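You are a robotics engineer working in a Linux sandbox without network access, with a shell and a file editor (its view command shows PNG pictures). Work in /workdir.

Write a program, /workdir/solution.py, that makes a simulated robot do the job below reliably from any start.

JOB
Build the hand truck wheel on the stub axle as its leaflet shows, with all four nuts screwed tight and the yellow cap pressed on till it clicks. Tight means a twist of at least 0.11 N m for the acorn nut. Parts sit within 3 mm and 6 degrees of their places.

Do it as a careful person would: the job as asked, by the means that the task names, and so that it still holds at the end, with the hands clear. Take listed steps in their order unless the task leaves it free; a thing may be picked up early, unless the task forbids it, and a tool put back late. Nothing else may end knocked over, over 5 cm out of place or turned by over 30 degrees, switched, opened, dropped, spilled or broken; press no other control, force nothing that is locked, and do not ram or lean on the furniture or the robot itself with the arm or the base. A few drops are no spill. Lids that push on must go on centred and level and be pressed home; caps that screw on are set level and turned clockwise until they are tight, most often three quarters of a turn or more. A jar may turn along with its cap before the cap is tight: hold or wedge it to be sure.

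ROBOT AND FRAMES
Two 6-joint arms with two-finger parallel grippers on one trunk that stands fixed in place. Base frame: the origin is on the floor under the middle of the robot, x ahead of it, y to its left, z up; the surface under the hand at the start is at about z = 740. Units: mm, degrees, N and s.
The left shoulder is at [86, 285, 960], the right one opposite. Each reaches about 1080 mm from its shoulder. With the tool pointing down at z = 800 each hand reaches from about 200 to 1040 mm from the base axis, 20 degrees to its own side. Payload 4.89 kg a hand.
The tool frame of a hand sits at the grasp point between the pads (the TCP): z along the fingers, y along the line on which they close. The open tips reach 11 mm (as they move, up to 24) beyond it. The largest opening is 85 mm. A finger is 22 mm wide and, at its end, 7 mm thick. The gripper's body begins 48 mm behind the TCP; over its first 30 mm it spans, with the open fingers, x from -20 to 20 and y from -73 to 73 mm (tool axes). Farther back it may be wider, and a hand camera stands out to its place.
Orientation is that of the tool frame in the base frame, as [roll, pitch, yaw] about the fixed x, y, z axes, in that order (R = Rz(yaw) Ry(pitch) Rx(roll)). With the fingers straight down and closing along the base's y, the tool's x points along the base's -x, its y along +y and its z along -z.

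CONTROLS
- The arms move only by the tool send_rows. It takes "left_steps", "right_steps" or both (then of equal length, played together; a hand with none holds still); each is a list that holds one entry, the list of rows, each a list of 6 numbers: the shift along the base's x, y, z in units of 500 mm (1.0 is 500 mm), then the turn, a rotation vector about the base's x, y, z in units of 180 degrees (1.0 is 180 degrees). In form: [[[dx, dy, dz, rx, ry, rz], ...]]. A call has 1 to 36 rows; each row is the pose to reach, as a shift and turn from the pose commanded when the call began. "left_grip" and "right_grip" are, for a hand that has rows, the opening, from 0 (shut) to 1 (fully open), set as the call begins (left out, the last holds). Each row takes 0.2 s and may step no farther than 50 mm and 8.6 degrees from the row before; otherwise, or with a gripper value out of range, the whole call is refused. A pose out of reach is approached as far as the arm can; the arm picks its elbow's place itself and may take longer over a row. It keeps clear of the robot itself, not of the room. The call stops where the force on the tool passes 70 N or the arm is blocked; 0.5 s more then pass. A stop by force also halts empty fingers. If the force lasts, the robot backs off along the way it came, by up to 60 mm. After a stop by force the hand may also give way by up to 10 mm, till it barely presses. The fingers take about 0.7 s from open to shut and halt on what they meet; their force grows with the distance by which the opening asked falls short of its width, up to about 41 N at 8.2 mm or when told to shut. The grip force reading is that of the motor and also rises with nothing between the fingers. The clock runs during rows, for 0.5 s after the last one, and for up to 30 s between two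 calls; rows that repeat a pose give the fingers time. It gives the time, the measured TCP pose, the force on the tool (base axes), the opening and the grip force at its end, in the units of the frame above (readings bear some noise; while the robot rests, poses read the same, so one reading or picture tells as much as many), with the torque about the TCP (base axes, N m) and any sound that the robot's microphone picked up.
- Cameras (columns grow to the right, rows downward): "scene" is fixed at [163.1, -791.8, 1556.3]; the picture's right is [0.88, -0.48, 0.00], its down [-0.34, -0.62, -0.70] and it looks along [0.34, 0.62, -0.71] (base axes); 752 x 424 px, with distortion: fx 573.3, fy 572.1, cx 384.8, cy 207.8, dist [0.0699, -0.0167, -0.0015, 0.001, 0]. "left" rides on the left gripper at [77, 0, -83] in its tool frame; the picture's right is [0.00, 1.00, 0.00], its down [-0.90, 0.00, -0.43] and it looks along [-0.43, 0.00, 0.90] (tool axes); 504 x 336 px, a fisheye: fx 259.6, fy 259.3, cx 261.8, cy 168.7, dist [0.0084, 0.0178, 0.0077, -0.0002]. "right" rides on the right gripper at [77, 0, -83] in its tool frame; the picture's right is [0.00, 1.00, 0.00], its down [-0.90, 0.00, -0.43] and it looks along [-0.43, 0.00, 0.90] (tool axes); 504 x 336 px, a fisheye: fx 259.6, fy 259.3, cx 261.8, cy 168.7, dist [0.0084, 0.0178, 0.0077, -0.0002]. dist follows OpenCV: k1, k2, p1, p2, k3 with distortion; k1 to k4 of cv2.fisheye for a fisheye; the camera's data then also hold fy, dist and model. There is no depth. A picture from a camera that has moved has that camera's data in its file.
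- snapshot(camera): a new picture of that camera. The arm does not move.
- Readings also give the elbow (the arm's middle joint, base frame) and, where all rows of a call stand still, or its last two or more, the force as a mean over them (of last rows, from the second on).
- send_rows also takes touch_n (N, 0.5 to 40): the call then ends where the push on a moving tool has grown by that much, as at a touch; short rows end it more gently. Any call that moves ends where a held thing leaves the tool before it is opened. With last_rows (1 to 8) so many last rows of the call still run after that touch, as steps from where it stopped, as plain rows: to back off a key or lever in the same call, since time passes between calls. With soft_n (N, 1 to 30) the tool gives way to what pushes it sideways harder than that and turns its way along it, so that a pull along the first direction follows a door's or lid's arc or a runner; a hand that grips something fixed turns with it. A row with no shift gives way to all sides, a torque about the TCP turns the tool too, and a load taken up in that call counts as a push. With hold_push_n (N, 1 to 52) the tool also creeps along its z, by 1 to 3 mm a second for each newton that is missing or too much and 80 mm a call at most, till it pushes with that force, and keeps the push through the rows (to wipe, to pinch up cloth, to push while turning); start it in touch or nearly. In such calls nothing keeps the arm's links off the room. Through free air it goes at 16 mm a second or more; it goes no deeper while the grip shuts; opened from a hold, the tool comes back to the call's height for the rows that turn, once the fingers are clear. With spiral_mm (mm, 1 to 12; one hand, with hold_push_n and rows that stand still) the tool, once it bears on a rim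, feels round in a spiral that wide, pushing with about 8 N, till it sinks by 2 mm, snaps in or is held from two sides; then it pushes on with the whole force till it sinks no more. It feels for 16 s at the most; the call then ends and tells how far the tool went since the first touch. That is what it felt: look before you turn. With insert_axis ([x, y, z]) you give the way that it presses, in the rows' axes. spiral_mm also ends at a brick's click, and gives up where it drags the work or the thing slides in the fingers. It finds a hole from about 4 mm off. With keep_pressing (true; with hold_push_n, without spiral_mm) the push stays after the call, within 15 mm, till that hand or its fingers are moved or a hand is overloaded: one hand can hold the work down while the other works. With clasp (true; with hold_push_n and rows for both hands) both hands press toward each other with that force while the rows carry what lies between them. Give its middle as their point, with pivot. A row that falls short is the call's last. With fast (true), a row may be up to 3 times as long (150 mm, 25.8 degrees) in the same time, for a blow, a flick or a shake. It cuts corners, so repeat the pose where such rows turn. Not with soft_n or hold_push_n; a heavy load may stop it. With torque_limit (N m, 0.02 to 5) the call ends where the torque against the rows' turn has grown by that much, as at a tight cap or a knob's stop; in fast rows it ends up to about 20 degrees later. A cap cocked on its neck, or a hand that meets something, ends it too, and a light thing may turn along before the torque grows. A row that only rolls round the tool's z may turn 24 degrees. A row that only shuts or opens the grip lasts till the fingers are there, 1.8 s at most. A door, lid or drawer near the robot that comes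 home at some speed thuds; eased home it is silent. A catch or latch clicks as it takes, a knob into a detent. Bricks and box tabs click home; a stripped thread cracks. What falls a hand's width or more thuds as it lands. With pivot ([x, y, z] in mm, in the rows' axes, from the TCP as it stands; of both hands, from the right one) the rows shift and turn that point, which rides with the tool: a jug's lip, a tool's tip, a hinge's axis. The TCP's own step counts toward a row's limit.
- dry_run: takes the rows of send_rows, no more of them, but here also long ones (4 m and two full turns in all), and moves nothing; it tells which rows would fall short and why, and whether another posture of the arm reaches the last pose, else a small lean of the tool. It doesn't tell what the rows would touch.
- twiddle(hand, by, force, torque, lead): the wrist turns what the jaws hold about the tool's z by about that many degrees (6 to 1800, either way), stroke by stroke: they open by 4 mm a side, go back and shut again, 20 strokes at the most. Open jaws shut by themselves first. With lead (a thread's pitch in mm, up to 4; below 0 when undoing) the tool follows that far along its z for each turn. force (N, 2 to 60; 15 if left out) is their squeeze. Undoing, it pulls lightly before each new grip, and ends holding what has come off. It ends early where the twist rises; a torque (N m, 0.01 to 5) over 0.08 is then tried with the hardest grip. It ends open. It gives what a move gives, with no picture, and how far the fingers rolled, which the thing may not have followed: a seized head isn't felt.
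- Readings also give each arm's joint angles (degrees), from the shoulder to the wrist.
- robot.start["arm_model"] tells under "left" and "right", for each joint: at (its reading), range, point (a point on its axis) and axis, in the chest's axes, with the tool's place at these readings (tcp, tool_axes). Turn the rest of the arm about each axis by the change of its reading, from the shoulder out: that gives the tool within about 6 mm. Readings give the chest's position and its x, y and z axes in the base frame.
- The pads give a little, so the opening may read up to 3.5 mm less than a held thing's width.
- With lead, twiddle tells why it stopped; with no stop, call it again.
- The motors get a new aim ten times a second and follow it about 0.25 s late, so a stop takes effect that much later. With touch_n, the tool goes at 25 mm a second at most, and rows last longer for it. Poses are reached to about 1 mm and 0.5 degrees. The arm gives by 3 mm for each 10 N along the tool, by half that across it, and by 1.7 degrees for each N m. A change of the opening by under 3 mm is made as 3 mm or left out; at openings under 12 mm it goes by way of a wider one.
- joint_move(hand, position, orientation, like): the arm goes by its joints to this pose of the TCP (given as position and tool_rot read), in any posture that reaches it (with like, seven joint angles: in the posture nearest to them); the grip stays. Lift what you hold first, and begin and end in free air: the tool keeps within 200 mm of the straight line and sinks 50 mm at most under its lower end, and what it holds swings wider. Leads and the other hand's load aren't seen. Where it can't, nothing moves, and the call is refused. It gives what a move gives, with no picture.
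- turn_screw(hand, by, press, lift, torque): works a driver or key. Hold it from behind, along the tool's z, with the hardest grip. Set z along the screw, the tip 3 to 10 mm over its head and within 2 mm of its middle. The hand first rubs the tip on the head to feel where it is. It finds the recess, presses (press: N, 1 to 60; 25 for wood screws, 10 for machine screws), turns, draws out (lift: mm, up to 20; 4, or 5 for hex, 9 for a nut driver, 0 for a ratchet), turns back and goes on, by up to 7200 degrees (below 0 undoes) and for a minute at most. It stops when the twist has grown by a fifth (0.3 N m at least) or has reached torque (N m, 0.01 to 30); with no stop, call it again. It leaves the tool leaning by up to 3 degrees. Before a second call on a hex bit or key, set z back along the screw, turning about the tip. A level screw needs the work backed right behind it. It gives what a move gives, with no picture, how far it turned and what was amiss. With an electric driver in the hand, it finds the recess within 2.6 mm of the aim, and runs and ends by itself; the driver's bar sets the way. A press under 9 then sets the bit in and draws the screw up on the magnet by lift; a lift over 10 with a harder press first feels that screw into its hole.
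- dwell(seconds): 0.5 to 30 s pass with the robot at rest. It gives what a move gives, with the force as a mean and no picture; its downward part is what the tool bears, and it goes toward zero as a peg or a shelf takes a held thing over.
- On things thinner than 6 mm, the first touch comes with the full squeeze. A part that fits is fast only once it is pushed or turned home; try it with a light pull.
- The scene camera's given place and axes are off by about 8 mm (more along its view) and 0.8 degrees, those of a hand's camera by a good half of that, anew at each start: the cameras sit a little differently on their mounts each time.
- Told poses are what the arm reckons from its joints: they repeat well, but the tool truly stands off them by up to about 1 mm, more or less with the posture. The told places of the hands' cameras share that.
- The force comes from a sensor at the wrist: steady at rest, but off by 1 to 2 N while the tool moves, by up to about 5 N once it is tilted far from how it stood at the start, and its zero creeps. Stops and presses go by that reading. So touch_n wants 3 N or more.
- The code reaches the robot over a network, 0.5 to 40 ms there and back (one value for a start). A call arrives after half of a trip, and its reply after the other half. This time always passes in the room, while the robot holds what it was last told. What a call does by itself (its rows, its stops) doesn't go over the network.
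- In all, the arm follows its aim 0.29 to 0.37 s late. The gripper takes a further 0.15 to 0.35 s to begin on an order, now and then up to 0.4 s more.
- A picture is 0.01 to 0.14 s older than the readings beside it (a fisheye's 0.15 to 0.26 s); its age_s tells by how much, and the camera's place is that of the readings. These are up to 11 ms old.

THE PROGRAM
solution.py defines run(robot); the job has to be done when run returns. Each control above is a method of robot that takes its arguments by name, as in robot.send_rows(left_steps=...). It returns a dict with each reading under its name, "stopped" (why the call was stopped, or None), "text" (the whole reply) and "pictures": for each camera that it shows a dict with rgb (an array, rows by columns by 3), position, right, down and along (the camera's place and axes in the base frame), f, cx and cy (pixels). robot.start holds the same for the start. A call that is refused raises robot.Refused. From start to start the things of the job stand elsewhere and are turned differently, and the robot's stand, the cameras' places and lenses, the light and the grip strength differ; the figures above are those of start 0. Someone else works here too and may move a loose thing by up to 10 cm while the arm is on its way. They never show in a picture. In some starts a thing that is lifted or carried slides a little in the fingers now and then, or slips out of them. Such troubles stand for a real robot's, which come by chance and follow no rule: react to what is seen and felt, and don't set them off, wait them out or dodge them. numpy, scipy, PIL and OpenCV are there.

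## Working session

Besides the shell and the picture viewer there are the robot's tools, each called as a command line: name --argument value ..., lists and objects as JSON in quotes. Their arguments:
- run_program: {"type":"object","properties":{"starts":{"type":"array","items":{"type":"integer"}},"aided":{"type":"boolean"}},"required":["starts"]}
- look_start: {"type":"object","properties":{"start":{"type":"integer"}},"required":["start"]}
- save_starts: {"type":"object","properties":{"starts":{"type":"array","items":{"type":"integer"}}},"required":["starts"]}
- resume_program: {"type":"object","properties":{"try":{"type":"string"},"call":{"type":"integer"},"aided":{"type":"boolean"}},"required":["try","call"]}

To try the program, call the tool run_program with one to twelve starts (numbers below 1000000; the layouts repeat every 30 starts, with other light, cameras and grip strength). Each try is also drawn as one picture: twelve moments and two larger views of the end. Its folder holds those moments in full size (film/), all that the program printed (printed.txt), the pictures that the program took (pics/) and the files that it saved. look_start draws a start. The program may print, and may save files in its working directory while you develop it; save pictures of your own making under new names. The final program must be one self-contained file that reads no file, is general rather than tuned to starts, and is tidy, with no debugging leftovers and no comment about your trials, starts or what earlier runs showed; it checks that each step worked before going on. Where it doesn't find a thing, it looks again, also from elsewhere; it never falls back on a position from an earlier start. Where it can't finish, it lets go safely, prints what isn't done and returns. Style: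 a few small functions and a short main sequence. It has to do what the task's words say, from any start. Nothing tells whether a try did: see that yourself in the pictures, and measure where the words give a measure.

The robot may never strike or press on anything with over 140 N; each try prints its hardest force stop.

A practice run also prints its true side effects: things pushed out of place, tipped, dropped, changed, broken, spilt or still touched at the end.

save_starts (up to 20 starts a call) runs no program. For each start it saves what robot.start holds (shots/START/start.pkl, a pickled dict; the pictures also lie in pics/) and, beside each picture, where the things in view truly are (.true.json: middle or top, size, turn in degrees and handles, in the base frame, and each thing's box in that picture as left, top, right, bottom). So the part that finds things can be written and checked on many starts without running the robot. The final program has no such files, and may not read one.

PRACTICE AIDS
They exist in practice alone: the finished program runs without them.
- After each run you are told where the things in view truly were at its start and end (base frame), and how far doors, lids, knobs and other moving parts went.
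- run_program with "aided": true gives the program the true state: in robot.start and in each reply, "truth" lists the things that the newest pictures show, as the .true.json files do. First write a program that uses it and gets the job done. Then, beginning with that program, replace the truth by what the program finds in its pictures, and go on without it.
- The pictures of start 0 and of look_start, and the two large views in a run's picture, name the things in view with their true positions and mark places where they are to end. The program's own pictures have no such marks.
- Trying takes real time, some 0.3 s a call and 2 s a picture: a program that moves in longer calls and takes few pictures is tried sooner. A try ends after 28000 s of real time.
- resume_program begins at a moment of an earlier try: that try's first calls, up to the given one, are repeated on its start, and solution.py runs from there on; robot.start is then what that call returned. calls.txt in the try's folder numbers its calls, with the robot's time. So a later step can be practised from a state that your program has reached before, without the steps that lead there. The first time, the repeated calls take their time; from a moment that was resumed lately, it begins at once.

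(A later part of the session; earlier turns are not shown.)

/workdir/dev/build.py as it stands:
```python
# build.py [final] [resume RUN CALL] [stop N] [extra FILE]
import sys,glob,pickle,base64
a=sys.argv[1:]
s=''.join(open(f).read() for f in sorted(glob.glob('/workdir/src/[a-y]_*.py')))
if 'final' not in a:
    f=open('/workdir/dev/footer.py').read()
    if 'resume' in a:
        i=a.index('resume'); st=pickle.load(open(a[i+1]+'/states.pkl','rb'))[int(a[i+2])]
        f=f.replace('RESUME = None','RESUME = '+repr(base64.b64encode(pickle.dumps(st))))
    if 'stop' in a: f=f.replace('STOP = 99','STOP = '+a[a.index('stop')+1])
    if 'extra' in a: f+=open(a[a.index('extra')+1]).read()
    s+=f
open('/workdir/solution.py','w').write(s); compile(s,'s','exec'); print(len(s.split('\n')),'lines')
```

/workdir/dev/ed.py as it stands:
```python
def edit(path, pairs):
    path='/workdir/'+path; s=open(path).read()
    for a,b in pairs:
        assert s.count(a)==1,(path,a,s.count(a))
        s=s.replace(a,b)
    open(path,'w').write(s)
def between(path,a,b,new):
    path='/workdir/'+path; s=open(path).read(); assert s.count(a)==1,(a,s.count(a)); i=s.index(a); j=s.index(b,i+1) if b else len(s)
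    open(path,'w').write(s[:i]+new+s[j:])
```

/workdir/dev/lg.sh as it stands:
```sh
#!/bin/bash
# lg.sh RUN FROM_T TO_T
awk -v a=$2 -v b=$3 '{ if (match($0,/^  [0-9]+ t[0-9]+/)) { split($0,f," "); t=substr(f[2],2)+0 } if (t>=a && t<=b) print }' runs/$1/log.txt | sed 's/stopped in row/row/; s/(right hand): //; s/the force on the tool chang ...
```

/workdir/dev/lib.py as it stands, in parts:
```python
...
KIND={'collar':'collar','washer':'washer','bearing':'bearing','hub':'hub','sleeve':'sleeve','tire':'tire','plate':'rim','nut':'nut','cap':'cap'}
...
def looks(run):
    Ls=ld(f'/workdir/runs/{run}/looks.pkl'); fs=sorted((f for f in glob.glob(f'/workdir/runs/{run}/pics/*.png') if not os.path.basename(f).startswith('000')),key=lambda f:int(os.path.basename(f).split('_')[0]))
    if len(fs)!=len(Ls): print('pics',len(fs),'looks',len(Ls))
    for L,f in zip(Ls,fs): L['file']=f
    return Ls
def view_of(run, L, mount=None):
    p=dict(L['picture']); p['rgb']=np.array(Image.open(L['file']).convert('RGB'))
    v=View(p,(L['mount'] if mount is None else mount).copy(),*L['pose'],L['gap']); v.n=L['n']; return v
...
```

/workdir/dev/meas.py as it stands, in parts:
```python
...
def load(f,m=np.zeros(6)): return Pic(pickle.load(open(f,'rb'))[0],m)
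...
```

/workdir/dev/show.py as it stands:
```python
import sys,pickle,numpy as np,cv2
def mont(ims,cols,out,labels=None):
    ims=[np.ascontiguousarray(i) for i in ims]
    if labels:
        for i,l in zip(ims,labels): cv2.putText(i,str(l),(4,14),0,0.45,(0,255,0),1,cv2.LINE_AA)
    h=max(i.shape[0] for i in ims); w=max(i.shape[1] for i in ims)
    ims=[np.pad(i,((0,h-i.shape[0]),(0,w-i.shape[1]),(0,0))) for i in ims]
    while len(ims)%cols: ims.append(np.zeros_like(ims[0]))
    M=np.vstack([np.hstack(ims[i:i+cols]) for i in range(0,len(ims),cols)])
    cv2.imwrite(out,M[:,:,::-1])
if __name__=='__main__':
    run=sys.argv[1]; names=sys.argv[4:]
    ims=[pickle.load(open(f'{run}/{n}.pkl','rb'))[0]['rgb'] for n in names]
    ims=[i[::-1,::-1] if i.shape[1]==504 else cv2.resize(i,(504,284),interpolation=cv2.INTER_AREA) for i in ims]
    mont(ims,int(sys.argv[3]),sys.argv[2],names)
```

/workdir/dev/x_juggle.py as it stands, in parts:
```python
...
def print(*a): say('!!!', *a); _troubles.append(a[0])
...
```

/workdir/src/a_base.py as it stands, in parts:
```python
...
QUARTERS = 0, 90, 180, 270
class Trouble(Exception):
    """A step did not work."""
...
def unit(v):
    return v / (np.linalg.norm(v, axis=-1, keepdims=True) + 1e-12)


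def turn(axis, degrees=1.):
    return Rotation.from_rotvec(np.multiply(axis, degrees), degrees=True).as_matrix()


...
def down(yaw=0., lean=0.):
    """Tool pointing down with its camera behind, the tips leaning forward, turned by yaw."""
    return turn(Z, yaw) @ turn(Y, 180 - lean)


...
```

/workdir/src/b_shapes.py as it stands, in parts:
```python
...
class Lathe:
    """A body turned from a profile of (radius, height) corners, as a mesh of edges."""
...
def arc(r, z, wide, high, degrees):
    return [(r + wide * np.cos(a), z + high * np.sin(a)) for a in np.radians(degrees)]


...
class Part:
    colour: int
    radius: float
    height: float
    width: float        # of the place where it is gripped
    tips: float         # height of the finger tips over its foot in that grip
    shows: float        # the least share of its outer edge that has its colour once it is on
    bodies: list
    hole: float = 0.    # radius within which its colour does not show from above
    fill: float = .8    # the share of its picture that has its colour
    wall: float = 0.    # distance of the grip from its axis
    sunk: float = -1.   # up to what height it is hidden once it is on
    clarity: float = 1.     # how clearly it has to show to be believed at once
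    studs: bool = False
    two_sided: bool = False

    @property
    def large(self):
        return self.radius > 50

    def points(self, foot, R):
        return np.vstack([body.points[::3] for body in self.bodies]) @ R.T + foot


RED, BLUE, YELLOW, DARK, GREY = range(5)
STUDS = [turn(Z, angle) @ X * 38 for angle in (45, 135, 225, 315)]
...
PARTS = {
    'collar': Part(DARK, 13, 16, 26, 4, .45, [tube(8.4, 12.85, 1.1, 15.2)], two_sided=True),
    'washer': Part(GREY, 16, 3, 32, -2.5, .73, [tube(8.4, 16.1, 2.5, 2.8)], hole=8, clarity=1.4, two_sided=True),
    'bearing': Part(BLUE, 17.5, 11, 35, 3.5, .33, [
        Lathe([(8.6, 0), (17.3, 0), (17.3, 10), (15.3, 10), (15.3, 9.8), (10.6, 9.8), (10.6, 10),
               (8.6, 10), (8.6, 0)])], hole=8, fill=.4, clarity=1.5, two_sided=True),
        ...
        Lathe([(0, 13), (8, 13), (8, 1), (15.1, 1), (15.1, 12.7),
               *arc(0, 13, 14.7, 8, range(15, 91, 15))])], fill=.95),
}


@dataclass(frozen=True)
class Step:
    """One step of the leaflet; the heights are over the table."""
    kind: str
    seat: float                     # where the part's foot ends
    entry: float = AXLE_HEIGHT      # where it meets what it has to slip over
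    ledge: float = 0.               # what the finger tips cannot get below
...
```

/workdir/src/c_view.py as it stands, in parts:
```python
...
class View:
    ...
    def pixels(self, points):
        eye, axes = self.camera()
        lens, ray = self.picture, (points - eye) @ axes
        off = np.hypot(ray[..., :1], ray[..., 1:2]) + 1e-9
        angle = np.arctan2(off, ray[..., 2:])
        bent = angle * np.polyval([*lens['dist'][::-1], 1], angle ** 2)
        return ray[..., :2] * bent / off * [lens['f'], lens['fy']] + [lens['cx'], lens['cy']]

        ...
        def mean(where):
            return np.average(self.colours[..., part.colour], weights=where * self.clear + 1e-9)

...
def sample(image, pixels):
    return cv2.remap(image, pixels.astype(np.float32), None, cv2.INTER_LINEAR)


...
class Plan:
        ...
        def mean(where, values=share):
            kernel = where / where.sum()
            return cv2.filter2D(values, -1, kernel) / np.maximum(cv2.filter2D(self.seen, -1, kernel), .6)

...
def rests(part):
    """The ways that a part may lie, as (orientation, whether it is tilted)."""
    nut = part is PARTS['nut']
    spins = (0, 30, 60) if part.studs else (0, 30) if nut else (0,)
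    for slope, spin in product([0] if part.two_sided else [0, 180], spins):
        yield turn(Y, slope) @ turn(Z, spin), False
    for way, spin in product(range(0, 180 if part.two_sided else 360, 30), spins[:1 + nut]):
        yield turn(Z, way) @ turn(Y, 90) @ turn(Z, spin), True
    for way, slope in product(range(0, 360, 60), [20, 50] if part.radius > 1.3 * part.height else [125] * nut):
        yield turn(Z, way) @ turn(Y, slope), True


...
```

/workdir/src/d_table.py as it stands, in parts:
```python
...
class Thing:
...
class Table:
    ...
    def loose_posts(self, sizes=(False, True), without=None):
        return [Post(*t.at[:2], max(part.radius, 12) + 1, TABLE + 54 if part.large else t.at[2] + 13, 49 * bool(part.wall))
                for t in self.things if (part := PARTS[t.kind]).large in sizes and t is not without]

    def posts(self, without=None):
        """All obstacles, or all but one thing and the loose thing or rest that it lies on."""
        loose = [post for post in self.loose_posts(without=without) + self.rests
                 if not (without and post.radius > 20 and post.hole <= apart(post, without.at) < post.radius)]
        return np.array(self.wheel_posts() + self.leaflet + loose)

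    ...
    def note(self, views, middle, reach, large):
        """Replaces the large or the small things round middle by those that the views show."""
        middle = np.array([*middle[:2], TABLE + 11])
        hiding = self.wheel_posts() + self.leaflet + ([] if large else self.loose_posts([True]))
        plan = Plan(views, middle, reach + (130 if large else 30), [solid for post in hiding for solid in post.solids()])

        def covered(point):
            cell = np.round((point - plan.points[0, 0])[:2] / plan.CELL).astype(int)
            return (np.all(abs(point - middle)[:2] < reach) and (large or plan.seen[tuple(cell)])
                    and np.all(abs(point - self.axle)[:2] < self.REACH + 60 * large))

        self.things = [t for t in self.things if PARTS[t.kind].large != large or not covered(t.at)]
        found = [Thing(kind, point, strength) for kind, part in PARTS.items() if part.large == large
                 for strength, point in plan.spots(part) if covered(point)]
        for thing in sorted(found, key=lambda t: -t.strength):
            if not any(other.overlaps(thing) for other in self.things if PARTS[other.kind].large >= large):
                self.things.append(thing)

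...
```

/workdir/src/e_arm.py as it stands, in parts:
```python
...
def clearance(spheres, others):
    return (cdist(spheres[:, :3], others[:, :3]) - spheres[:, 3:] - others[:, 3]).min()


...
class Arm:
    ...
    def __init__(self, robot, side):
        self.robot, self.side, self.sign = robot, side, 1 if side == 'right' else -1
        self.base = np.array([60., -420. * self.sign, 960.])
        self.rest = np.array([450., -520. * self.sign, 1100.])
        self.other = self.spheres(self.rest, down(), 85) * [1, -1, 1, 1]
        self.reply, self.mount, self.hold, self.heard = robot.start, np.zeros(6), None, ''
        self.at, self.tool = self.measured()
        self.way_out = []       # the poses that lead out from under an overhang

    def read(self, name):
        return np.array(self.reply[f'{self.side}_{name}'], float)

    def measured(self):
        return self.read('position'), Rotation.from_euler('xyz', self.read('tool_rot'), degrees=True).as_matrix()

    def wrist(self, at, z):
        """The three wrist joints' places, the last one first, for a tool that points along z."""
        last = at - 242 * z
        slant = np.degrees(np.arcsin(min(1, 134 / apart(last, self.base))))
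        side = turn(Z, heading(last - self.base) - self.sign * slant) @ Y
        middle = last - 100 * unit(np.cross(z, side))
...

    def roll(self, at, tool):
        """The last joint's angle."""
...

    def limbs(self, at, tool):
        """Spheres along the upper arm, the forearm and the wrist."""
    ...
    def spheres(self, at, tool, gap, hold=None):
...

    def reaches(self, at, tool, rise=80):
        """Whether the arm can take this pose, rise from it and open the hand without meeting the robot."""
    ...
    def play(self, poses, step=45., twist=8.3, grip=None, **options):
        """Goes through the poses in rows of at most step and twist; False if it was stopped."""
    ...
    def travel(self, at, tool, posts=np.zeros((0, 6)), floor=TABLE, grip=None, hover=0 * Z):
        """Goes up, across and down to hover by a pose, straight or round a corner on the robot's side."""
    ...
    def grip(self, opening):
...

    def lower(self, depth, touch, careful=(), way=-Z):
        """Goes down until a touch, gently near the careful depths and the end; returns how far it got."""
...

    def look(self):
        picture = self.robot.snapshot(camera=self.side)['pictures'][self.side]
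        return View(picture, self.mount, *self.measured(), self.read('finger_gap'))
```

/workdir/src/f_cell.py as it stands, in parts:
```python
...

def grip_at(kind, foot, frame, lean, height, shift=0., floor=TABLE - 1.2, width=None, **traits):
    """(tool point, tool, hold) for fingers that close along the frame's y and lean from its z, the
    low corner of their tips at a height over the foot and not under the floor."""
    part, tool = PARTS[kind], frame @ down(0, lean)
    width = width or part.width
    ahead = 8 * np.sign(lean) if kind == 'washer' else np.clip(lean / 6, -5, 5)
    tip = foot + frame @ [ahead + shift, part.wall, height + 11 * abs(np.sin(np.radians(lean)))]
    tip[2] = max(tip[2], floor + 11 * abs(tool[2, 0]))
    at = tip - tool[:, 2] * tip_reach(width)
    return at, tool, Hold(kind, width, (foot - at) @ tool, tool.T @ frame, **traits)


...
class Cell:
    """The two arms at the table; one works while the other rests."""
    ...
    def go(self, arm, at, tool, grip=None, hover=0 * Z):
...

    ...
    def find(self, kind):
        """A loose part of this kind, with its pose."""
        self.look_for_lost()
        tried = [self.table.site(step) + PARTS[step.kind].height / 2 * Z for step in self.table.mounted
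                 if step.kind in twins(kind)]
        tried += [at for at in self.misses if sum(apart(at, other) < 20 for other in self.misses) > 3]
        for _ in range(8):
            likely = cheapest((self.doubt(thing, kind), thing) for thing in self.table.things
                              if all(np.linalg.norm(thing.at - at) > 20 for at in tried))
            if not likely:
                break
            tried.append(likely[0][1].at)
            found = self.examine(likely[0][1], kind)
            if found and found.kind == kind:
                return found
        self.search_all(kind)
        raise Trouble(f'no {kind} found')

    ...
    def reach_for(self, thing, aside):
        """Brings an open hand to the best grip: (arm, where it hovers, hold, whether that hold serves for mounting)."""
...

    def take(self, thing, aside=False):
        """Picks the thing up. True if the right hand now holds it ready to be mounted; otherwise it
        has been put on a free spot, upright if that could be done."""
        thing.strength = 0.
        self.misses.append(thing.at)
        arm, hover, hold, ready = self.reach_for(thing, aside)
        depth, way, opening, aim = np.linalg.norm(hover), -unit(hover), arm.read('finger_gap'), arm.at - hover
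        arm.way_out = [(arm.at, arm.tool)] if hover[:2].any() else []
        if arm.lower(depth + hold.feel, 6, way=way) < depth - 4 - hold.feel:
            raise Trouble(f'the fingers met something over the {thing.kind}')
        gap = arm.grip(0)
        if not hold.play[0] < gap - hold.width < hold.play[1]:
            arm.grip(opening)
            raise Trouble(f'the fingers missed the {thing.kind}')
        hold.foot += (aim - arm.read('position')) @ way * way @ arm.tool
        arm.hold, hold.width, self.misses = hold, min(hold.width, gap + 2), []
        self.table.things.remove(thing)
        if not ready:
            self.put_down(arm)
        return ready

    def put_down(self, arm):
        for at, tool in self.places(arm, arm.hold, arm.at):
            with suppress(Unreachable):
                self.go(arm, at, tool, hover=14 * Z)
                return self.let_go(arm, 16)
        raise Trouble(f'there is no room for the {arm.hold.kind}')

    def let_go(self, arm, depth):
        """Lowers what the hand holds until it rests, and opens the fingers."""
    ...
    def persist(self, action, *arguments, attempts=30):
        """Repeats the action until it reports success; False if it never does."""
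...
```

View /workdir/out/m.png

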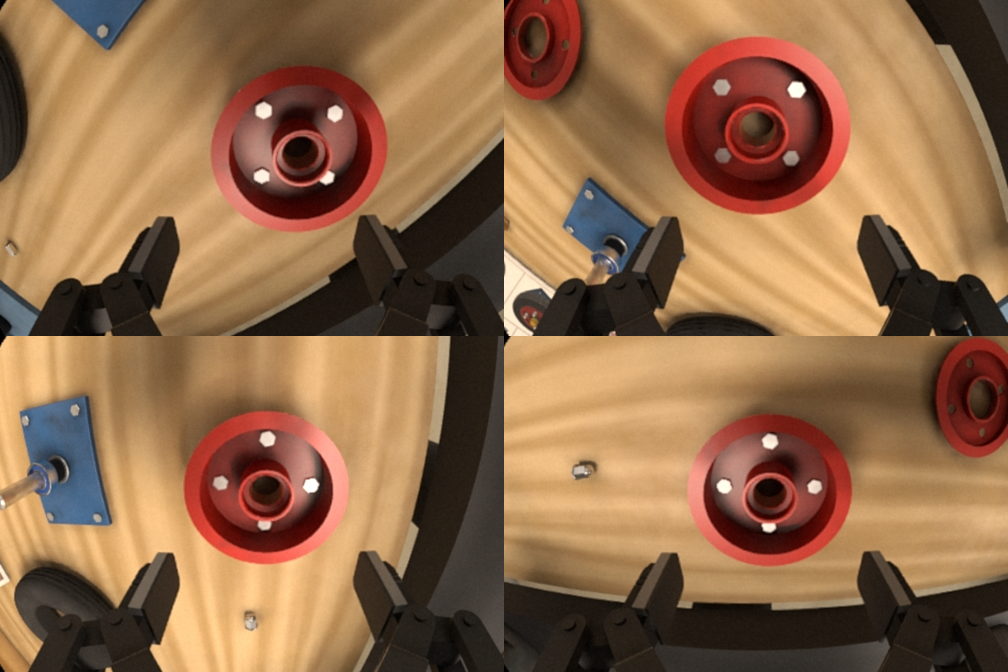

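```bash
cd /workdir && cat > /tmp/t1.py <<'E'
import sys; sys.path.insert(0,'/workdir/dev')
from lib import *
Ls={L['n']:L for L in looks('022_start60')}
vs=[view_of('022_start60',Ls[n]) for n in (204,206)]
foot=np.array([344.5,-82.5,740.]); R=turn(Z,43)
# measure rings: edge strength over (r,z)
def ring(r,z,at=np.zeros(3),n=72):
    a=np.linspace(0,2*np.pi,n,endpoint=False); P=np.c_[r*np.cos(a),r*np.sin(a),z+0*a]+at; Q=np.c_[(r+.7)*np.cos(a),(r+.7)*np.sin(a),z+0*a]+at; O=2*P-Q
    return np.mean([np.linalg.norm(sample(v.lab,v.pixels(Q[None]@R.T+foot))-sample(v.lab,v.pixels(O[None]@R.T+foot)),axis=2)**.5 for v in vs])
rs=np.arange(8,66,.5); zs=np.arange(0,60,1.)
M=np.array([[ring(r,z) for r in rs] for z in zs]).astype(np.float32)
pk=(M==cv2.dilate(M,np.ones((7,5))))
for i,j in sorted(zip(*np.nonzero(pk)),key=lambda ij:-M[ij])[:12]: print(rs[j],zs[i],M[i,j].round(2))
rs=np.arange(3,9,.5); zs=np.arange(14,34,1.)
M=np.array([[np.mean([ring(r,z,at,12) for at in STUDS]) for r in rs] for z in zs]); i,j=np.unravel_index(M.argmax(),M.shape); print('heads',rs[j],zs[i],M.max())
E
python3 /tmp/t1.py; grep -l "rim.*true tilt 1[67][0-9]\|rim.*true tilt 180" runs/*/log.txt
```

```text
62.0 53.0 4.34
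17.5 53.0 4.29
21.0 52.0 4.25
50.0 52.0 4.24
19.5 47.0 4.11
12.5 40.0 4.07
18.0 41.0 3.49
14.5 33.0 3.27
11.5 22.0 3.21
10.5 31.0 3.12
21.5 32.0 2.96
20.5 20.0 2.89
heads 6.0 26.0 5.3897877
```

```bash
cd /workdir && cp -r src src_v5 && python3 - <<'E'
import sys; sys.path.insert(0,'dev')
from ed import *
edit('src/b_shapes.py',[
("    studs: bool = False\n","    reverse: str = ''   # for a part that lies upside down, what it is once it is turned over\n    studs: bool = False\n"),
("""               *arc(0, 13, 14.7, 8, range(15, 91, 15))])], fill=.95),
""","""               *arc(0, 13, 14.7, 8, range(15, 91, 15))])], fill=.95),
    'upturned hub': Part(RED, 62.5, 53, 41, 41, 0, [
        Lathe([(12.5, 18), (52.5, 18), (52.5, 45), (62.3, 52.5), (50, 52.5), (50, 20), (20.7, 20), (20.7, 52.5),
               (17.6, 52.5), (17.6, 41), (12.5, 41), (12.5, 18)], 48),
        *(Lathe([(6, 20), (6, 26), (0, 26)], 12, at) for at in STUDS)], reverse='hub', studs=True),
    'upturned rim': Part(RED, 62.5, 12, 43.8, -1, 0, [
        Lathe([(21.5, 1), (62.3, 2), (62.3, 4), (50, 12), (21.5, 12), (21.5, 1)], 48),
        *(Lathe([(6, 12), (4.7, 12), (4.7, 10)], 12, at) for at in STUDS)], hole=21, wall=40.4, reverse='rim',
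        studs=True),
"""),
])
edit('src/c_view.py',[("[0] if part.two_sided else [0, 180], spins","[0] if part.two_sided or part.studs else [0, 180], spins"),
("range(0, 180 if part.two_sided else 360, 30), spins[:1 + nut]","range(0, 180 if part.two_sided else 360, 30), spins[:1 + nut - bool(part.reverse)]")])
edit('src/d_table.py',[("49 * bool(part.wall))","49 * (t.kind == 'tire'))"),
("        found = [Thing(kind, point, strength) for kind, part in PARTS.items() if part.large == large\n",
 "        found = [Thing(kind, point, strength) for kind, part in PARTS.items() if part.large == large and not part.reverse\n")])
edit('src/f_cell.py',[("if found and found.kind == kind:","if found and kind in (found.kind, PARTS[found.kind].reverse):")])
between('src/f_cell.py','    def take(self','    def put_down(','''    def take(self, thing, aside=False):
        """Picks the thing up. True if the right hand now holds it ready to be mounted; otherwise it
        has been put on a free spot, upright if that could be done."""
        thing.strength, reverse = 0., PARTS[thing.kind].reverse
        self.misses.append(thing.at)
        arm, hover, hold, ready = self.reach_for(thing, aside or reverse)
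        arm.close_on(hold, hover)
        self.table.things.remove(thing)
        self.misses = []
        if not ready:
            self.put_down(self.hand_over(arm, reverse) if reverse else arm)
        return ready

    def hand_over(self, giver, kind):
        """Turns the held part over by passing it to the other hand; returns that arm."""
        taker, held, part = self.arms[giver is self.right], giver.hold, PARTS[kind]
        self.go(giver, MEETING, down(45 * giver.sign, 135))
        at, tool = giver.measured()
        foot, R = at + tool @ (held.foot + held.R[:, 2] * part.height), tool @ held.R @ turn(X, 180)
        at, tool, hold = min((grip_at(kind, foot, R @ turn(Z, quarter), 0, part.tips, feel=3) for quarter in QUARTERS),
                             key=lambda grip: abs(taker.roll(*grip[:2])))
        taker.travel(at, tool, self.table.posts(), grip=hold.width + 19, hover=-50 * tool[:, 2])
        taker.close_on(hold, -50 * tool[:, 2])
        self.busy, taker.way_out, giver.hold = taker, [], None
        giver.way_out = [(giver.at - 70 * giver.tool[:, 2], giver.tool)]
        giver.grip(held.width + 19)
        return taker

''')
edit('src/e_arm.py',[('''    def look(self):''','''    def close_on(self, hold, hover):
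        """Comes in from where the hand hovers and takes that hold."""
        depth, way, opening, aim = np.linalg.norm(hover), -unit(hover), self.read('finger_gap'), self.at - hover
        self.way_out = [(self.at, self.tool)] if hover[:2].any() else []
        if self.lower(depth + hold.feel, 6, way=way) < depth - 4 - hold.feel:
            raise Trouble(f'the fingers met something over the {hold.kind}')
        gap = self.grip(0)
        if not hold.play[0] < gap - hold.width < hold.play[1]:
            self.grip(opening)
            raise Trouble(f'the fingers missed the {hold.kind}')
        hold.foot += (aim - self.read('position')) @ way * way @ self.tool
        self.hold, hold.width = hold, min(hold.width, gap + 2)

    def look(self):''')])
edit('src/f_cell.py',[("def grip_at(","MEETING = np.array([480., 0, 1130])     # where one hand passes a part to the other\n\n\ndef grip_at(")])
E
cat > dev/x_over.py <<'E'


# dev only: turns the hub and the rim upside down, then recovers them
from dataclasses import replace
KIND.update({'upturned hub': 'hub', 'upturned rim': 'rim'})
_to = true_of
def true_of(kind, at): return _to(KIND[kind], at)
def upturn(cell, kind):
    thing = cell.find(kind)
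    if thing.kind != kind: return True
    arm, hover, hold, ready = cell.reach_for(thing, True); arm.close_on(hold, hover); cell.table.things.remove(thing)
    cell.put_down(cell.hand_over(arm, 'upturned ' + kind)); cell.last.kind = kind
    return True
def _run(robot):
    cell = Cell(robot); cell.persist(cell.survey, attempts=3); tb = cell.table
    for kind in ('hub', 'rim'):
        print('upturn', kind, cell.persist(upturn, cell, kind, attempts=2))
        print('fetch', kind, cell.persist(lambda: cell.take(cell.find(kind)), attempts=5))
        if cell.right.hold: cell.persist(lambda: cell.put_down(cell.right) or True, attempts=1)
E
python3 - <<'E'
import sys; sys.path.insert(0,'/workdir/dev')
from lib import *
class Rob:
    Refused=KeyError
    start={f'{s}_{k}':v for s,y in (('right',-520),('left',520)) for k,v in (('position',[450,y,1100]),('tool_rot',[180,0,180]),('finger_gap',85))}
c=Cell(Rob())
for g,t in (c.arms,c.arms[::-1]):
    tool=down(45*g.sign,135); print(g.side,g.reaches(MEETING,tool),g.roll(MEETING,tool),g.wrist(MEETING,tool[:,2]))
    at=MEETING+tool[:,2]*70
    for q in QUARTERS:
        T=tool@turn(X,180)@turn(Z,q); print(' ',t.reaches(at,T,0),t.roll(at,T).round(),np.linalg.norm(t.wrist(at,T[:,2])[2]-t.base).round(),clearance(t.spheres(at,T,60),g.spheres(MEETING,tool,41)).round())
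E
python3 dev/build.py extra dev/x_over.py
```

```text
right True 13.292783157596425 (array([ 359.  , -121.  ,  958.88]), array([423.92, -88.6 , 890.06]), array([ 483.76, -208.49,  890.06]))
  True 132.0 689.0 29.0
  True -138.0 689.0 36.0
  True -48.0 689.0 29.0
  True 42.0 689.0 36.0
left True -13.292783157596425 (array([359.  , 121.  , 958.88]), array([423.92,  88.6 , 890.06]), array([483.76, 208.49, 890.06]))
  True -132.0 689.0 29.0
  True -42.0 689.0 36.0
  True 48.0 689.0 29.0
  True 138.0 689.0 36.0
1575 lines
```

```bash
cd /workdir && sed -i 's/MEETING = np.array(\[480., 0, 1130\])/MEETING = np.array([470., 0, 1200])/' src/f_cell.py && python3 dev/build.py extra dev/x_over.py
```

```text
1575 lines
```

run_program --starts '[60,62]' --aided true

```text
start 60: the program ran to its end; ended at 187 s after 149 calls; force stops 0; side effects: none; picture: runs/030_start60/film.png
truly, at the start (base frame, mm): axle collar middle [702.0, -16.0, 748.0], turned 174.0 degrees; axle washer middle [730.0, -278.0, 755.0], turned -90.0 degrees; ball bearing middle [695.0, -86.0, 745.0], turned -16.0 degrees; wheel hub middle [365.0, -105.0, 766.0], turned 107.0 degrees; spacer sleeve middle [604.0, -504.0, 752.0], turned 86.0 degrees; ball bearing middle [875.0, -421.0, 745.0], turned 177.0 degrees; foam tire middle [651.0, 138.0, 766.0], turned -107.0 degrees; rim plate middle [433.0, -301.0, 746.0], turned 69.0 degrees; axle washer middle [730.0, -342.0, 755.0], turned -90.0 degrees; acorn nut middle [532.0, 345.0, 747.0], turned -119.0 degrees; acorn nut middle [647.0, 422.0, 747.0], turned -18.0 degrees; acorn nut middle [362.0, 109.0, 747.0], turned 2.0 degrees; acorn nut middle [773.0, 322.0, 747.0], turned -59.0 degrees; axle cap middle [595.0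, -384.0, 751.0], turned -178.0 degrees; wheel leaflet middle [896.0, -114.0, 873.0], turned -88.0 degrees
truly, at the end (base frame, mm): axle collar middle [702.0, -16.0, 748.0], turned 174.0 degrees; axle washer middle [730.0, -278.0, 755.0], turned -90.0 degrees; ball bearing middle [695.0, -86.0, 745.0], turned -16.0 degrees; wheel hub middle [431.0, 224.0, 766.0], turned 149.0 degrees; spacer sleeve middle [604.0, -504.0, 752.0], turned 86.0 degrees; ball bearing middle [875.0, -421.0, 745.0], turned 177.0 degrees; foam tire middle [651.0, 138.0, 766.0], turned -107.0 degrees; rim plate middle [456.0, -401.0, 746.0], turned 59.0 degrees; axle washer middle [730.0, -342.0, 755.0], turned -90.0 degrees; acorn nut middle [532.0, 345.0, 747.0], turned -119.0 degrees; acorn nut middle [362.0, 109.0, 747.0], turned 2.0 degrees; axle cap middle [595.0, -384.0, 751.0], turned -178.0 degrees
[79] the right arm cannot get there
[100] the right arm cannot get there
[106] upturn hub False
[120] fetch hub True
[142] the right arm cannot get there
[162] the right arm cannot get there
[168] upturn rim False
[182] fetch rim True

start 62: the program ran to its end; ended at 191 s after 152 calls; force stops 0; side effects: none; picture: runs/030_start62/film.png
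truly, at the start (base frame, mm): axle collar middle [599.0, -277.0, 748.0], turned 15.0 degrees; axle washer middle [880.0, -378.0, 755.0], turned -90.0 degrees; ball bearing middle [815.0, -318.0, 745.0], turned 140.0 degrees; wheel hub middle [607.0, -406.0, 766.0], turned 0.0 degrees; spacer sleeve middle [622.0, -575.0, 752.0], turned 148.0 degrees; ball bearing middle [956.0, -500.0, 745.0], turned 15.0 degrees; foam tire middle [516.0, -95.0, 766.0], turned 25.0 degrees; rim plate middle [809.0, -590.0, 746.0], turned -137.0 degrees; axle washer middle [876.0, -451.0, 755.0], turned -89.0 degrees; acorn nut middle [866.0, 84.0, 747.0], turned -110.0 degrees; acorn nut middle [501.0, 94.0, 747.0], turned -16.0 degrees; acorn nut middle [869.0, 225.0, 747.0], turned 168.0 degrees; acorn nut middle [731.0, 181.0, 747.0], turned -102.0 degrees; axle cap middle [1042.0, -518.0, 751.0], turned 20.0 degrees
truly, at the end (base frame, mm): axle collar middle [599.0, -277.0, 748.0], turned 15.0 degrees; axle washer middle [880.0, -378.0, 755.0], turned -90.0 degrees; ball bearing middle [815.0, -318.0, 745.0], turned 140.0 degrees; wheel hub middle [579.0, -450.0, 766.0], turned -90.0 degrees; spacer sleeve middle [622.0, -575.0, 752.0], turned 148.0 degrees; ball bearing middle [956.0, -500.0, 745.0], turned 15.0 degrees; foam tire middle [516.0, -95.0, 766.0], turned 25.0 degrees; rim plate middle [780.0, -575.0, 746.0], turned -151.0 degrees; axle washer middle [876.0, -451.0, 755.0], turned -89.0 degrees; acorn nut middle [866.0, 84.0, 747.0], turned -110.0 degrees; acorn nut middle [501.0, 94.0, 747.0], turned -16.0 degrees; acorn nut middle [869.0, 225.0, 747.0], turned 168.0 degrees; acorn nut middle [731.0, 181.0, 747.0], turned -102.0 degrees; axle cap middle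 [1042.0, -518.0, 751.0], turned 20.0 degrees; wheel leaflet middle [1039.0, -237.0, 873.0], turned -93.0 degrees; filter cover middle [690.0, 710.0, 773.0], turned -90.0 degrees
[84] the right arm cannot get there
[104] the right arm cannot get there
[111] upturn hub False
[125] fetch hub True
[145] the right arm cannot get there
[165] the right arm cannot get there
[171] upturn rim False
[185] fetch rim True
```

```bash
cd /workdir && grep -h DRY runs/030_start6*/log.txt | cut -c1-330 | head -8; grep -h -B3 -m1 DRY runs/030_start60/log.txt | cut -c1-200; python3 -c "
import pickle;s=pickle.load(open('shots/0/start.pkl','rb'));print([j['range'] for j in s['arm_model']['right']['joints']] if 'joints' in s['arm_model']['right'] else s['arm_model']['right'])"
```

```text
  72 DRY right hand would fall short: row 12, 13, 14, 15, 16, 17, 18, 19 (row 12: joint 4 at its end (1 is at the shoulder); short by 24.0 mm and 11.0 degrees; another posture of the arm reaches the last pose)
  87 DRY right hand would fall short: row 13, 14, 15, 16, 17, 18, 19 (row 13: joint 4 at its end (1 is at the shoulder); short by 16.0 mm and 5.0 degrees; another posture of the arm reaches the last pose)
  116 DRY right hand would fall short: row 13, 14, 15, 16, 17, 18, 19, 20, 21, 22 (row 13: joint 4 at its end (1 is at the shoulder); short by 8.0 mm and 5.0 degrees; another posture of the arm reaches the last pose)
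  131 DRY right hand would fall short: row 15, 16, 17, 18, 19, 20, 21, 22, 23, 24, 25, 26 (row 15: joint 4 at its end (1 is at the shoulder); short by 8.0 mm and 6.0 degrees; another posture of the arm reaches the last pose)
  75 DRY right hand would fall short: row 15, 16, 17, 18, 19, 20, 21, 22, 23, 24 (row 15: joint 4 at its end (1 is at the shoulder); short by 13.0 mm and 6.0 degrees; another posture of the arm reaches the last pose)
  90 DRY right hand would fall short: row 17, 18, 19, 20, 21, 22, 23, 24, 25, 26, 27, 28 (row 17: joint 4 at its end (1 is at the shoulder); short by 11.0 mm and 6.0 degrees; another posture of the arm reaches the last pose)
  119 DRY right hand would fall short: row 17, 18, 19, 20, 21, 22, 23, 24, 25, 26, 27, 28 (row 17: joint 4 at its end (1 is at the shoulder); short by 6.0 mm and 2.0 degrees; another posture of the arm reaches the last pose)
  134 DRY right hand would fall short: row 18, 19, 20, 21, 22, 23, 24, 25, 26, 27, 28, 29 (row 18: joint 4 at its end (1 is at the shoulder); short by 19.0 mm and 5.0 degrees; another posture of the arm reaches the last pose)
  69 t75 r go.travel 6 {'fast': True, 'grip': 60} p[ 365.4 -104.7  823.9] F[-0.2 -0.8  0.6] Tz0.0 gap60.4 q[28, 11, 132, 143, 90, -80]   
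  70 t77 r close_on.lower 7 {'touch_n': 6} p[ 365.  -104.7  798.7] F[-0.6  0.   0.8] Tz0.0 gap60.4 q[28, 15, 133, 148, 90, -80]   
  71 t79 r close_on.grip 1 {'grip': 0} p[ 364.9 -104.8  798.6] F[-0.2  0.2  0.5] Tz0.0 gap40.8 q[28, 15, 133, 148, 90, -80]   
  72 DRY right hand would fall short: row 12, 13, 14, 15, 16, 17, 18, 19 (row 12: joint 4 at its end (1 is at the shoulder); short by 24.0 mm and 11.0 degrees; another posture of the arm reaches the l
{'at': [15.35, 6.89, 0.0, 94.89, 101.79, 89.99, 15.33], 'range': [[-170.0, 170.0], [-95.0, 112.0], [0.0, 0.0], [2.0, 164.0], [-66.0, 273.0], [-170.0, 170.0], [-175.0, 175.0]], 'point': [[60.0, -420.0, 0.0], [23.5, -286.9, 0.0], [23.5, -286.9, 0.0], [107.3, -399.8, 421.9], [477.4, -298.2, 341.9], [443.8, -175.7, 341.9], [540.2, -149.3, 241.9]], 'axis': [[0.0, 0.0, 1.0], [-0.2646, 0.9643, 0.0], [0.0, 0.0, 0.0], [-0.2646, 0.9643, 0.0], [0.2646, -0.9643, 0.0], [-0.9643, -0.2646, -0.0001], [0.0001, 0.0001, -1.0]], 'slides': [False, False, False, False, False, False, False], 'tcp': [540.2, -149.2, 99.8], 'tool_axes': [[-1.0, -0.0002, -0.0001], [-0.0002, 1.0, 0.0001], [0.0001, 0.0001, -1.0]]}
```

```bash
cd /workdir && python3 - <<'E'
import sys; sys.path.insert(0,'/workdir/dev')
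from lib import *
class Rob:
    Refused=KeyError
    start={f'{s}_{k}':v for s,y in (('right',-520),('left',520)) for k,v in (('position',[450,y,1100]),('tool_rot',[180,0,180]),('finger_gap',85))}
c=Cell(Rob()); g,t=c.arms
def q(arm,at,tool):
    L=arm.limbs(at,tool); last,mid,first=arm.wrist(at,tool[:,2]); elbow=L[7,:3]; fore=first-elbow; side=unit(mid-first)*arm.sign; ahead=np.cross(side,Z)
    a=np.degrees(np.arctan2(fore@ahead,fore[2])); u=unit(last-mid); lean=np.degrees(np.arctan2(u[2],u@ahead))
    return a+lean, np.degrees(np.arccos(abs(side@tool[:,2]))), np.linalg.norm(first-arm.base), (L[7:,2]-L[7:,3]).min(), (L[:,0]+L[:,3]).max()
print(q(g,np.array([365,-104.7,798.7]),down()), q(g,np.array([470,0,1200]),down(45,135)))
out=[]
for x,y,z,yaw,lean in product(range(440,621,30),range(-60,121,60),range(1100,1301,50),range(0,61,15),range(95,136,10)):
    M=np.array([x,y,z*1.]); tool=down(yaw,lean); a=q(g,M,tool); T=tool@turn(X,180); b=q(t,M+tool[:,2]*110,T)
    out.append((min((273-a[0])/30,a[1]/50,b[1]/50,(810-b[2])/60,(a[3]-840)/70),x,y,z,yaw,lean,np.round(a),np.round(b)))
for o in sorted(out,key=lambda o:-o[0])[:8]: print(*o)
E
```

```text
(np.float64(147.4955889934239), np.float64(90.0), np.float64(327.800600749203), np.float64(975.7), np.float64(429.99999999999994)) (np.float64(285.03723215565446), np.float64(77.49981570711515), np.float64(466.0847673708276), np.float64(894.929090060578), np.float64(539.633108897305))
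1.09460350914563 440 120 1150 30 95 [237.  69. 448. 964. 406.] [   6.   61.  744. 1116.  809.]
1.0541472729500267 440 120 1150 45 95 [239.  87. 418. 964. 431.] [  13.   53.  684. 1116.  753.]
1.0541472729500267 440 120 1200 45 95 [ 231.   87.  429. 1014.  431.] [   6.   53.  709. 1166.  753.]
1.0541472729500267 440 120 1250 45 95 [ 223.   87.  445. 1064.  431.] [  -2.   53.  736. 1216.  753.]
1.0472045480878454 470 120 1150 45 95 [238.  84. 434. 964. 456.] [  10.   52.  711. 1116.  783.]
1.0472045480878454 470 120 1200 45 95 [ 230.   84.  445. 1014.  456.] [   3.   52.  735. 1166.  783.]
1.042446815165897 440 120 1250 45 105 [ 238.   87.  456. 1026.  449.] [   4.   53.  747. 1271.  745.]
1.0408811755646432 500 120 1150 45 95 [236.  82. 451. 964. 482.] [   7.   52.  739. 1116.  813.]
```

```bash
cd /workdir && python3 - <<'E'
import sys; sys.path.insert(0,'dev')
from ed import *
edit('src/f_cell.py',[("MEETING = np.array([470., 0, 1200])     # where one hand passes a part to the other\n\n\n",""),
("self.go(giver, MEETING, down(45 * giver.sign, 135))","self.go(giver, *giver.offering)")])
edit('src/e_arm.py',[("        self.other = self.spheres","        self.offering = np.array([460., 120. * self.sign, 1220.]), down(45 * self.sign, 100)    # a pose for passing on\n        self.other = self.spheres")])
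E
python3 dev/build.py extra dev/x_over.py
```

```text
1573 lines
```

run_program --starts '[60]' --aided true

```text
start 60: the program ran to its end; ended at 317 s after 198 calls; force stops 0; side effects: none; picture: runs/031_start60/film.png
truly, at the start (base frame, mm): axle collar middle [702.0, -16.0, 748.0], turned 174.0 degrees; axle washer middle [730.0, -278.0, 755.0], turned -90.0 degrees; ball bearing middle [695.0, -86.0, 745.0], turned -16.0 degrees; wheel hub middle [365.0, -105.0, 766.0], turned 107.0 degrees; spacer sleeve middle [604.0, -504.0, 752.0], turned 86.0 degrees; ball bearing middle [875.0, -421.0, 745.0], turned 177.0 degrees; foam tire middle [651.0, 138.0, 766.0], turned -107.0 degrees; rim plate middle [433.0, -301.0, 746.0], turned 69.0 degrees; axle washer middle [730.0, -342.0, 755.0], turned -90.0 degrees; acorn nut middle [532.0, 345.0, 747.0], turned -119.0 degrees; acorn nut middle [647.0, 422.0, 747.0], turned -18.0 degrees; acorn nut middle [362.0, 109.0, 747.0], turned 2.0 degrees; acorn nut middle [773.0, 322.0, 747.0], turned -59.0 degrees; axle cap middle [595.0, -384.0, 751.0], turned -178.0 degrees; wheel leaflet middle [896.0, -114.0, 873.0], turned -88.0 degrees
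truly, at the end (base frame, mm): axle collar middle [702.0, -16.0, 748.0], turned 174.0 degrees; axle washer middle [730.0, -278.0, 755.0], turned -90.0 degrees; ball bearing middle [695.0, -86.0, 745.0], turned -16.0 degrees; wheel hub middle [456.0, 176.0, 766.0], turned 120.0 degrees; spacer sleeve middle [604.0, -504.0, 752.0], turned 86.0 degrees; ball bearing middle [875.0, -421.0, 745.0], turned 177.0 degrees; foam tire middle [651.0, 138.0, 766.0], turned -107.0 degrees; rim plate middle [406.0, 326.0, 746.0], turned 119.0 degrees; axle washer middle [730.0, -342.0, 755.0], turned -90.0 degrees; acorn nut middle [532.0, 345.0, 747.0], turned -119.0 degrees; acorn nut middle [647.0, 422.0, 747.0], turned -18.0 degrees; acorn nut middle [362.0, 109.0, 747.0], turned 2.0 degrees; acorn nut middle [773.0, 322.0, 747.0], turned -59.0 degrees; axle cap middle [595.0, -384.0, 751.0], turned -178.0 degrees
[110] upturn hub True
[188] fetch hub True
[240] upturn rim True
[311] fetch rim True
```

```bash
cd /workdir && bash dev/lg.sh 031_start60 75 320 190 | grep -v "go.travel\|spin\|====\|FIT recog" | sed 's/q\[.*\]//' | cut -c1-175
```

```text
  70 t78 r close_on.lower 7 {'touch_n': 6} p[ 365.2 -104.7  799. ] F[-0.3 -0.3  1.2] Tz0.0 gap60.4    
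  71 t80 r close_on.grip 1 {'grip': 0} p[ 365.1 -104.8  798.9] F[0.1 0.1 1. ] Tz-0.02 gap40.8    
  75 t87 l hand_over.travel 1  p[ 450.1  519.7 1117.7] F[ 0.   0.3 -0.1] Tz-0.01 gap85.2    
  76 t90 l hand_over.travel 12 {'fast': True, 'grip': 60} p[ 543.2  202.6 1240.3] F[-4.   0.4 -1.2] Tz0.5 gap60.4    
  77 t93 l close_on.lower 13 {'touch_n': 6} p[ 506.3  166.  1231.4] F[-4.3 -0.1 -1.5] Tz0.49 gap60.4    
  78 t96 l close_on.grip 1 {'grip': 0} p[ 506.4  165.5 1231.3] F[-3.3  0.9 -1.3] Tz0.63 gap40.8    
  79 t97 r hand_over.grip 1 {'grip': 60} p[ 460.1  120.3 1219.7] F[ 0.1 -0.1 -0.5] Tz0.08 gap60.4    
  85 t109 l let_go.lower 5 {'touch_n': 4} p[455.8 175.5 799.9] F[-0.2  0.7 -0.3] Tz-0.01 gap40.8  row 5 (left hand): TOUCH w  
  86 t110 l let_go.grip 1 {'grip': 55} p[455.8 175.5 799.9] F[-0.2  0.4 -0.5] Tz0.0 gap55.6    
!!! upturn hub True
EXAMINE hub [455.47 175.46 766.12] 1.00 for hub
 MEASURE #93 merit 11.0 clarity 0.68 hub c[460.26 176.29 777.76] tilt 0.0 yaw 7.8 dir -180 | err [ 4.26  0.29 11.76] true tilt 180 yaw -149.0
 MEASURE #93 merit 22.1 clarity 0.98 rim c[459.49 179.21 772.1 ] tilt 23.1 yaw -125.0 dir 51 | err [ 26.49 480.21  26.1 ] true tilt 0 yaw 69.0
 MEASURE #93 merit 21.9 clarity 1.14 upturned rim c[457.43 176.94 776.51] tilt 22.5 yaw -128.5 dir 48 | err [ 24.43 477.94  30.51] true tilt 0 yaw 69.0
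 MEASURE #93 merit 10.9 clarity 0.68 hub c[460.32 176.25 777.5 ] tilt 0.0 yaw 7.8 dir -180 | err [ 4.32  0.25 11.5 ] true tilt 180 yaw -149.0
EXAMINE hub [475.47 177.46 751.  ] 0.58 for hub
 MEASURE #98 merit 11.3 clarity 0.68 hub c[455.73 179.26 778.89] tilt 0.0 yaw 1.9 dir -180 | err [-0.27  3.26 12.89] true tilt 180 yaw -149.0
 MEASURE #98 merit 21.5 clarity 0.95 rim c[457.88 179.06 774.56] tilt 19.6 yaw -127.0 dir 55 | err [ 24.88 480.06  28.56] true tilt 0 yaw 69.0
 MEASURE #98 merit 97.5 clarity 1.85 upturned hub c[456.53 176.19 766.94] tilt 0.0 yaw 31.4 dir -180 | err [0.53 0.19 0.94] true tilt 180 yaw -149.0
 MEASURE #98 merit 13.1 clarity 0.86 upturned rim c[468.25 179.49 769.75] tilt 26.7 yaw -62.4 dir 124 | err [ 35.25 480.49  23.75] true tilt 0 yaw 69.0
TAKE upturned hub [456.55 176.25 766.5 ] aside=False
  101 t136 r close_on.lower 7 {'touch_n': 6} p[456.6 176.1 803.1] F[-0.3 -0.4  0.9] Tz0.0 gap60.4    
  102 t138 r close_on.grip 1 {'grip': 0} p[456.5 176.1 803.1] F[-0.7 -0.6  0.9] Tz0.0 gap40.8    
  106 t145 l hand_over.travel 1  p[ 449.9  519.8 1117.1] F[ 0.  -0.2 -0.3] Tz0.0 gap55.6    
  107 t148 l hand_over.travel 12 {'fast': True, 'grip': 60} p[ 542.2  203.4 1240.5] F[-4.5 -0.6 -1.6] Tz0.46 gap60.4    
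  108 t151 l close_on.lower 13 {'touch_n': 6} p[ 506.3  166.4 1231.5] F[-5.  -0.3 -1.5] Tz0.53 gap60.4    
  109 t153 l close_on.grip 1 {'grip': 0} p[ 506.3  167.4 1231.6] F[-2.2  0.6 -1.5] Tz0.62 gap40.8    
  110 t154 r hand_over.grip 1 {'grip': 60} p[ 460.3  120.4 1219.8] F[-0.4  0.3 -0.5] Tz0.0 gap60.4    
  116 t166 l let_go.lower 5 {'touch_n': 4} p[455.6 175.2 796.9] F[-1.2  0.9  1.3] Tz0.01 gap40.8  row 5 (left hand): TOUCH w  
  117 t168 l let_go.grip 1 {'grip': 55} p[455.6 175.2 796.9] F[-0.2  0.5  0.6] Tz0.02 gap55.6    
EXAMINE hub [455.7  175.33 766.33] 1.00 for hub
 MEASURE #124 merit 61.4 clarity 1.62 hub c[456.31 176.01 766.23] tilt 0.0 yaw 31.3 dir -180 | err [0.31 1.01 0.23] true tilt 0 yaw 121.0
 MEASURE #124 merit 21.6 clarity 1.08 upturned rim c[456.6  176.25 746.35] tilt 0.0 yaw 29.4 dir -180 | err [ 23.6  477.25   0.35] true tilt 0 yaw 69.0
TAKE hub [456.28 175.98 766.5 ] aside=False
  127 t186 r close_on.lower 7 {'touch_n': 6} p[456.5 175.8 798.8] F[-0.3  0.   0.9] Tz0.01 gap60.4    
  128 t188 r close_on.grip 1 {'grip': 0} p[456.2 175.6 798.8] F[-0.7  0.2  1.7] Tz0.03 gap40.8    
!!! fetch hub True
  131 t192 r let_go.lower 5 {'touch_n': 4} p[455.8 175.  798.7] F[-0.5 -0.4 -1.1] Tz0.01 gap40.8  row 5 TOUCH   
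  132 t193 r let_go.grip 1 {'grip': 55} p[455.8 175.  798.7] F[-0.5 -0.2  0.7] Tz0.01 gap55.6    
EXAMINE rim [ 437.53 -299.6   751.  ] 0.79 for rim
 MEASURE #138 merit 73.6 clarity 1.69 rim c[ 433.29 -300.3   747.  ] tilt 0.0 yaw 69.3 dir -180 | err [0.29 0.7  1.  ] true tilt 0 yaw 69.0
 MEASURE #138 merit 50.3 clarity 1.63 upturned rim c[ 433.38 -300.31  752.43] tilt 0.0 yaw -12.7 dir -180 | err [0.38 0.69 6.43] true tilt 0 yaw 69.0
  141 t208 r close_on.lower 7 {'touch_n': 6} p[ 433.5 -300.1  765.2] F[-0.4 -0.7  1.2] Tz0.01 gap67.2    
  142 t210 r close_on.grip 1 {'grip': 0} p[ 433.4 -300.1  765.3] F[-0.4  0.4  1.2] Tz0.01 gap48.4    
  146 t216 l hand_over.travel 1  p[ 449.8  520.  1116.7] F[-0.5  0.2  0.4] Tz-0.01 gap55.6    
  147 t220 l hand_over.travel 12 {'fast': True, 'grip': 63} p[ 489.5  207.1 1234.8] F[-4.4 -0.4 -2. ] Tz0.46 gap63.6    
  148 t223 l close_on.lower 13 {'touch_n': 6} p[ 452.5  170.3 1225.6] F[-4.3  0.2 -1.7] Tz0.5 gap63.6    
  149 t225 l close_on.grip 1 {'grip': 0} p[ 453.4  170.4 1225.6] F[-3.  -1.2 -2.2] Tz0.49 gap43.6    
  150 t227 r hand_over.grip 1 {'grip': 68} p[ 459.6  120.5 1219.9] F[ 0.1  0.  -0.1] Tz0.08 gap67.6    
  156 t238 l let_go.lower 5 {'touch_n': 4} p[385.4 360.3 762.2] F[ 0.1  0.4 -0.3] Tz0.0 gap43.6  row 4 (left hand): TOUCH w  
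  157 t240 l let_go.grip 1 {'grip': 58} p[385.4 360.3 762.2] F[0.  0.7 0.1] Tz0.01 gap57.6    
!!! upturn rim True
EXAMINE rim [405.47 325.23 749.85] 1.00 for rim
 MEASURE #164 merit 33.9 clarity 1.16 rim c[406.51 326.02 740.47] tilt 0.0 yaw 38.8 dir -180
 MEASURE #164 merit 81.7 clarity 2.08 upturned rim c[406.48 326.2  746.06] tilt 0.0 yaw 30.6 dir -180
TAKE upturned rim [406.49 326.2  746.  ] aside=False
  167 t258 r close_on.lower 7 {'touch_n': 6} p[371.8 305.6 760.9] F[-0.5 -0.3  1.3] Tz0.0 gap69.2    
  168 t260 r close_on.grip 1 {'grip': 0} p[371.8 305.7 762. ] F[-1.  -0.2  3.7] Tz0.0 gap43.6    
  172 t267 l hand_over.travel 1  p[ 449.7  520.2 1114.9] F[-0.1  0.1 -0.4] Tz-0.01 gap57.6    
  173 t270 l hand_over.travel 13 {'fast': True, 'grip': 68} p[ 547.6  150.1 1234.5] F[-4.7 -0.1 -1.9] Tz0.52 gap67.6    
  174 t274 l close_on.lower 13 {'touch_n': 6} p[ 510.4  113.5 1225. ] F[-4.6 -0.2 -1.6] Tz0.49 gap67.6    
  175 t276 l close_on.grip 1 {'grip': 0} p[ 511.5  114.3 1225.2] F[-2.2  1.4 -1.1] Tz0.42 gap48.4    
  176 t277 r hand_over.grip 1 {'grip': 63} p[ 460.5  119.8 1219.7] F[-0.1  0.1 -0.3] Tz0.04 gap62.8    
  182 t289 l let_go.lower 5 {'touch_n': 4} p[405.9 325.4 764.9] F[-0.5  0.3  0.8] Tz0.03 gap48.4  row 5 (left hand): TOUCH w  
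  183 t290 l let_go.grip 1 {'grip': 63} p[405.9 325.4 764.9] F[-0.7  0.3  0.8] Tz0.02 gap62.4    
EXAMINE rim [405.79 325.47 747.63] 1.00 for rim
 MEASURE #190 merit 76.8 clarity 1.73 rim c[406.22 325.82 746.71] tilt 0.0 yaw 31.6 dir -180 | err [0.22 0.82 0.71] true tilt 0 yaw 121.0
 MEASURE #190 merit 55.1 clarity 1.69 upturned rim c[406.22 325.86 752.33] tilt 0.0 yaw 22.3 dir -180 | err [0.22 0.86 6.33] true tilt 0 yaw 121.0
TAKE rim [406.32 325.95 746.  ] aside=False
  193 t309 r close_on.lower 7 {'touch_n': 6} p[406.  325.6 765.4] F[-0.7  0.2  1. ] Tz0.01 gap67.2    
  194 t311 r close_on.grip 1 {'grip': 0} p[406.2 326.  765.4] F[-0.4  0.4  1.4] Tz0.01 gap48.4    
!!! fetch rim True
  197 t315 r let_go.lower 5 {'touch_n': 4} p[406.  325.4 765.6] F[-1.4  0.   1.3] Tz0.01 gap48.4  row 5 TOUCH   
  198 t317 r let_go.grip 1 {'grip': 63} p[406.  325.4 765.6] F[-1.1  0.1  0.9] Tz0.01 gap62.4    
```

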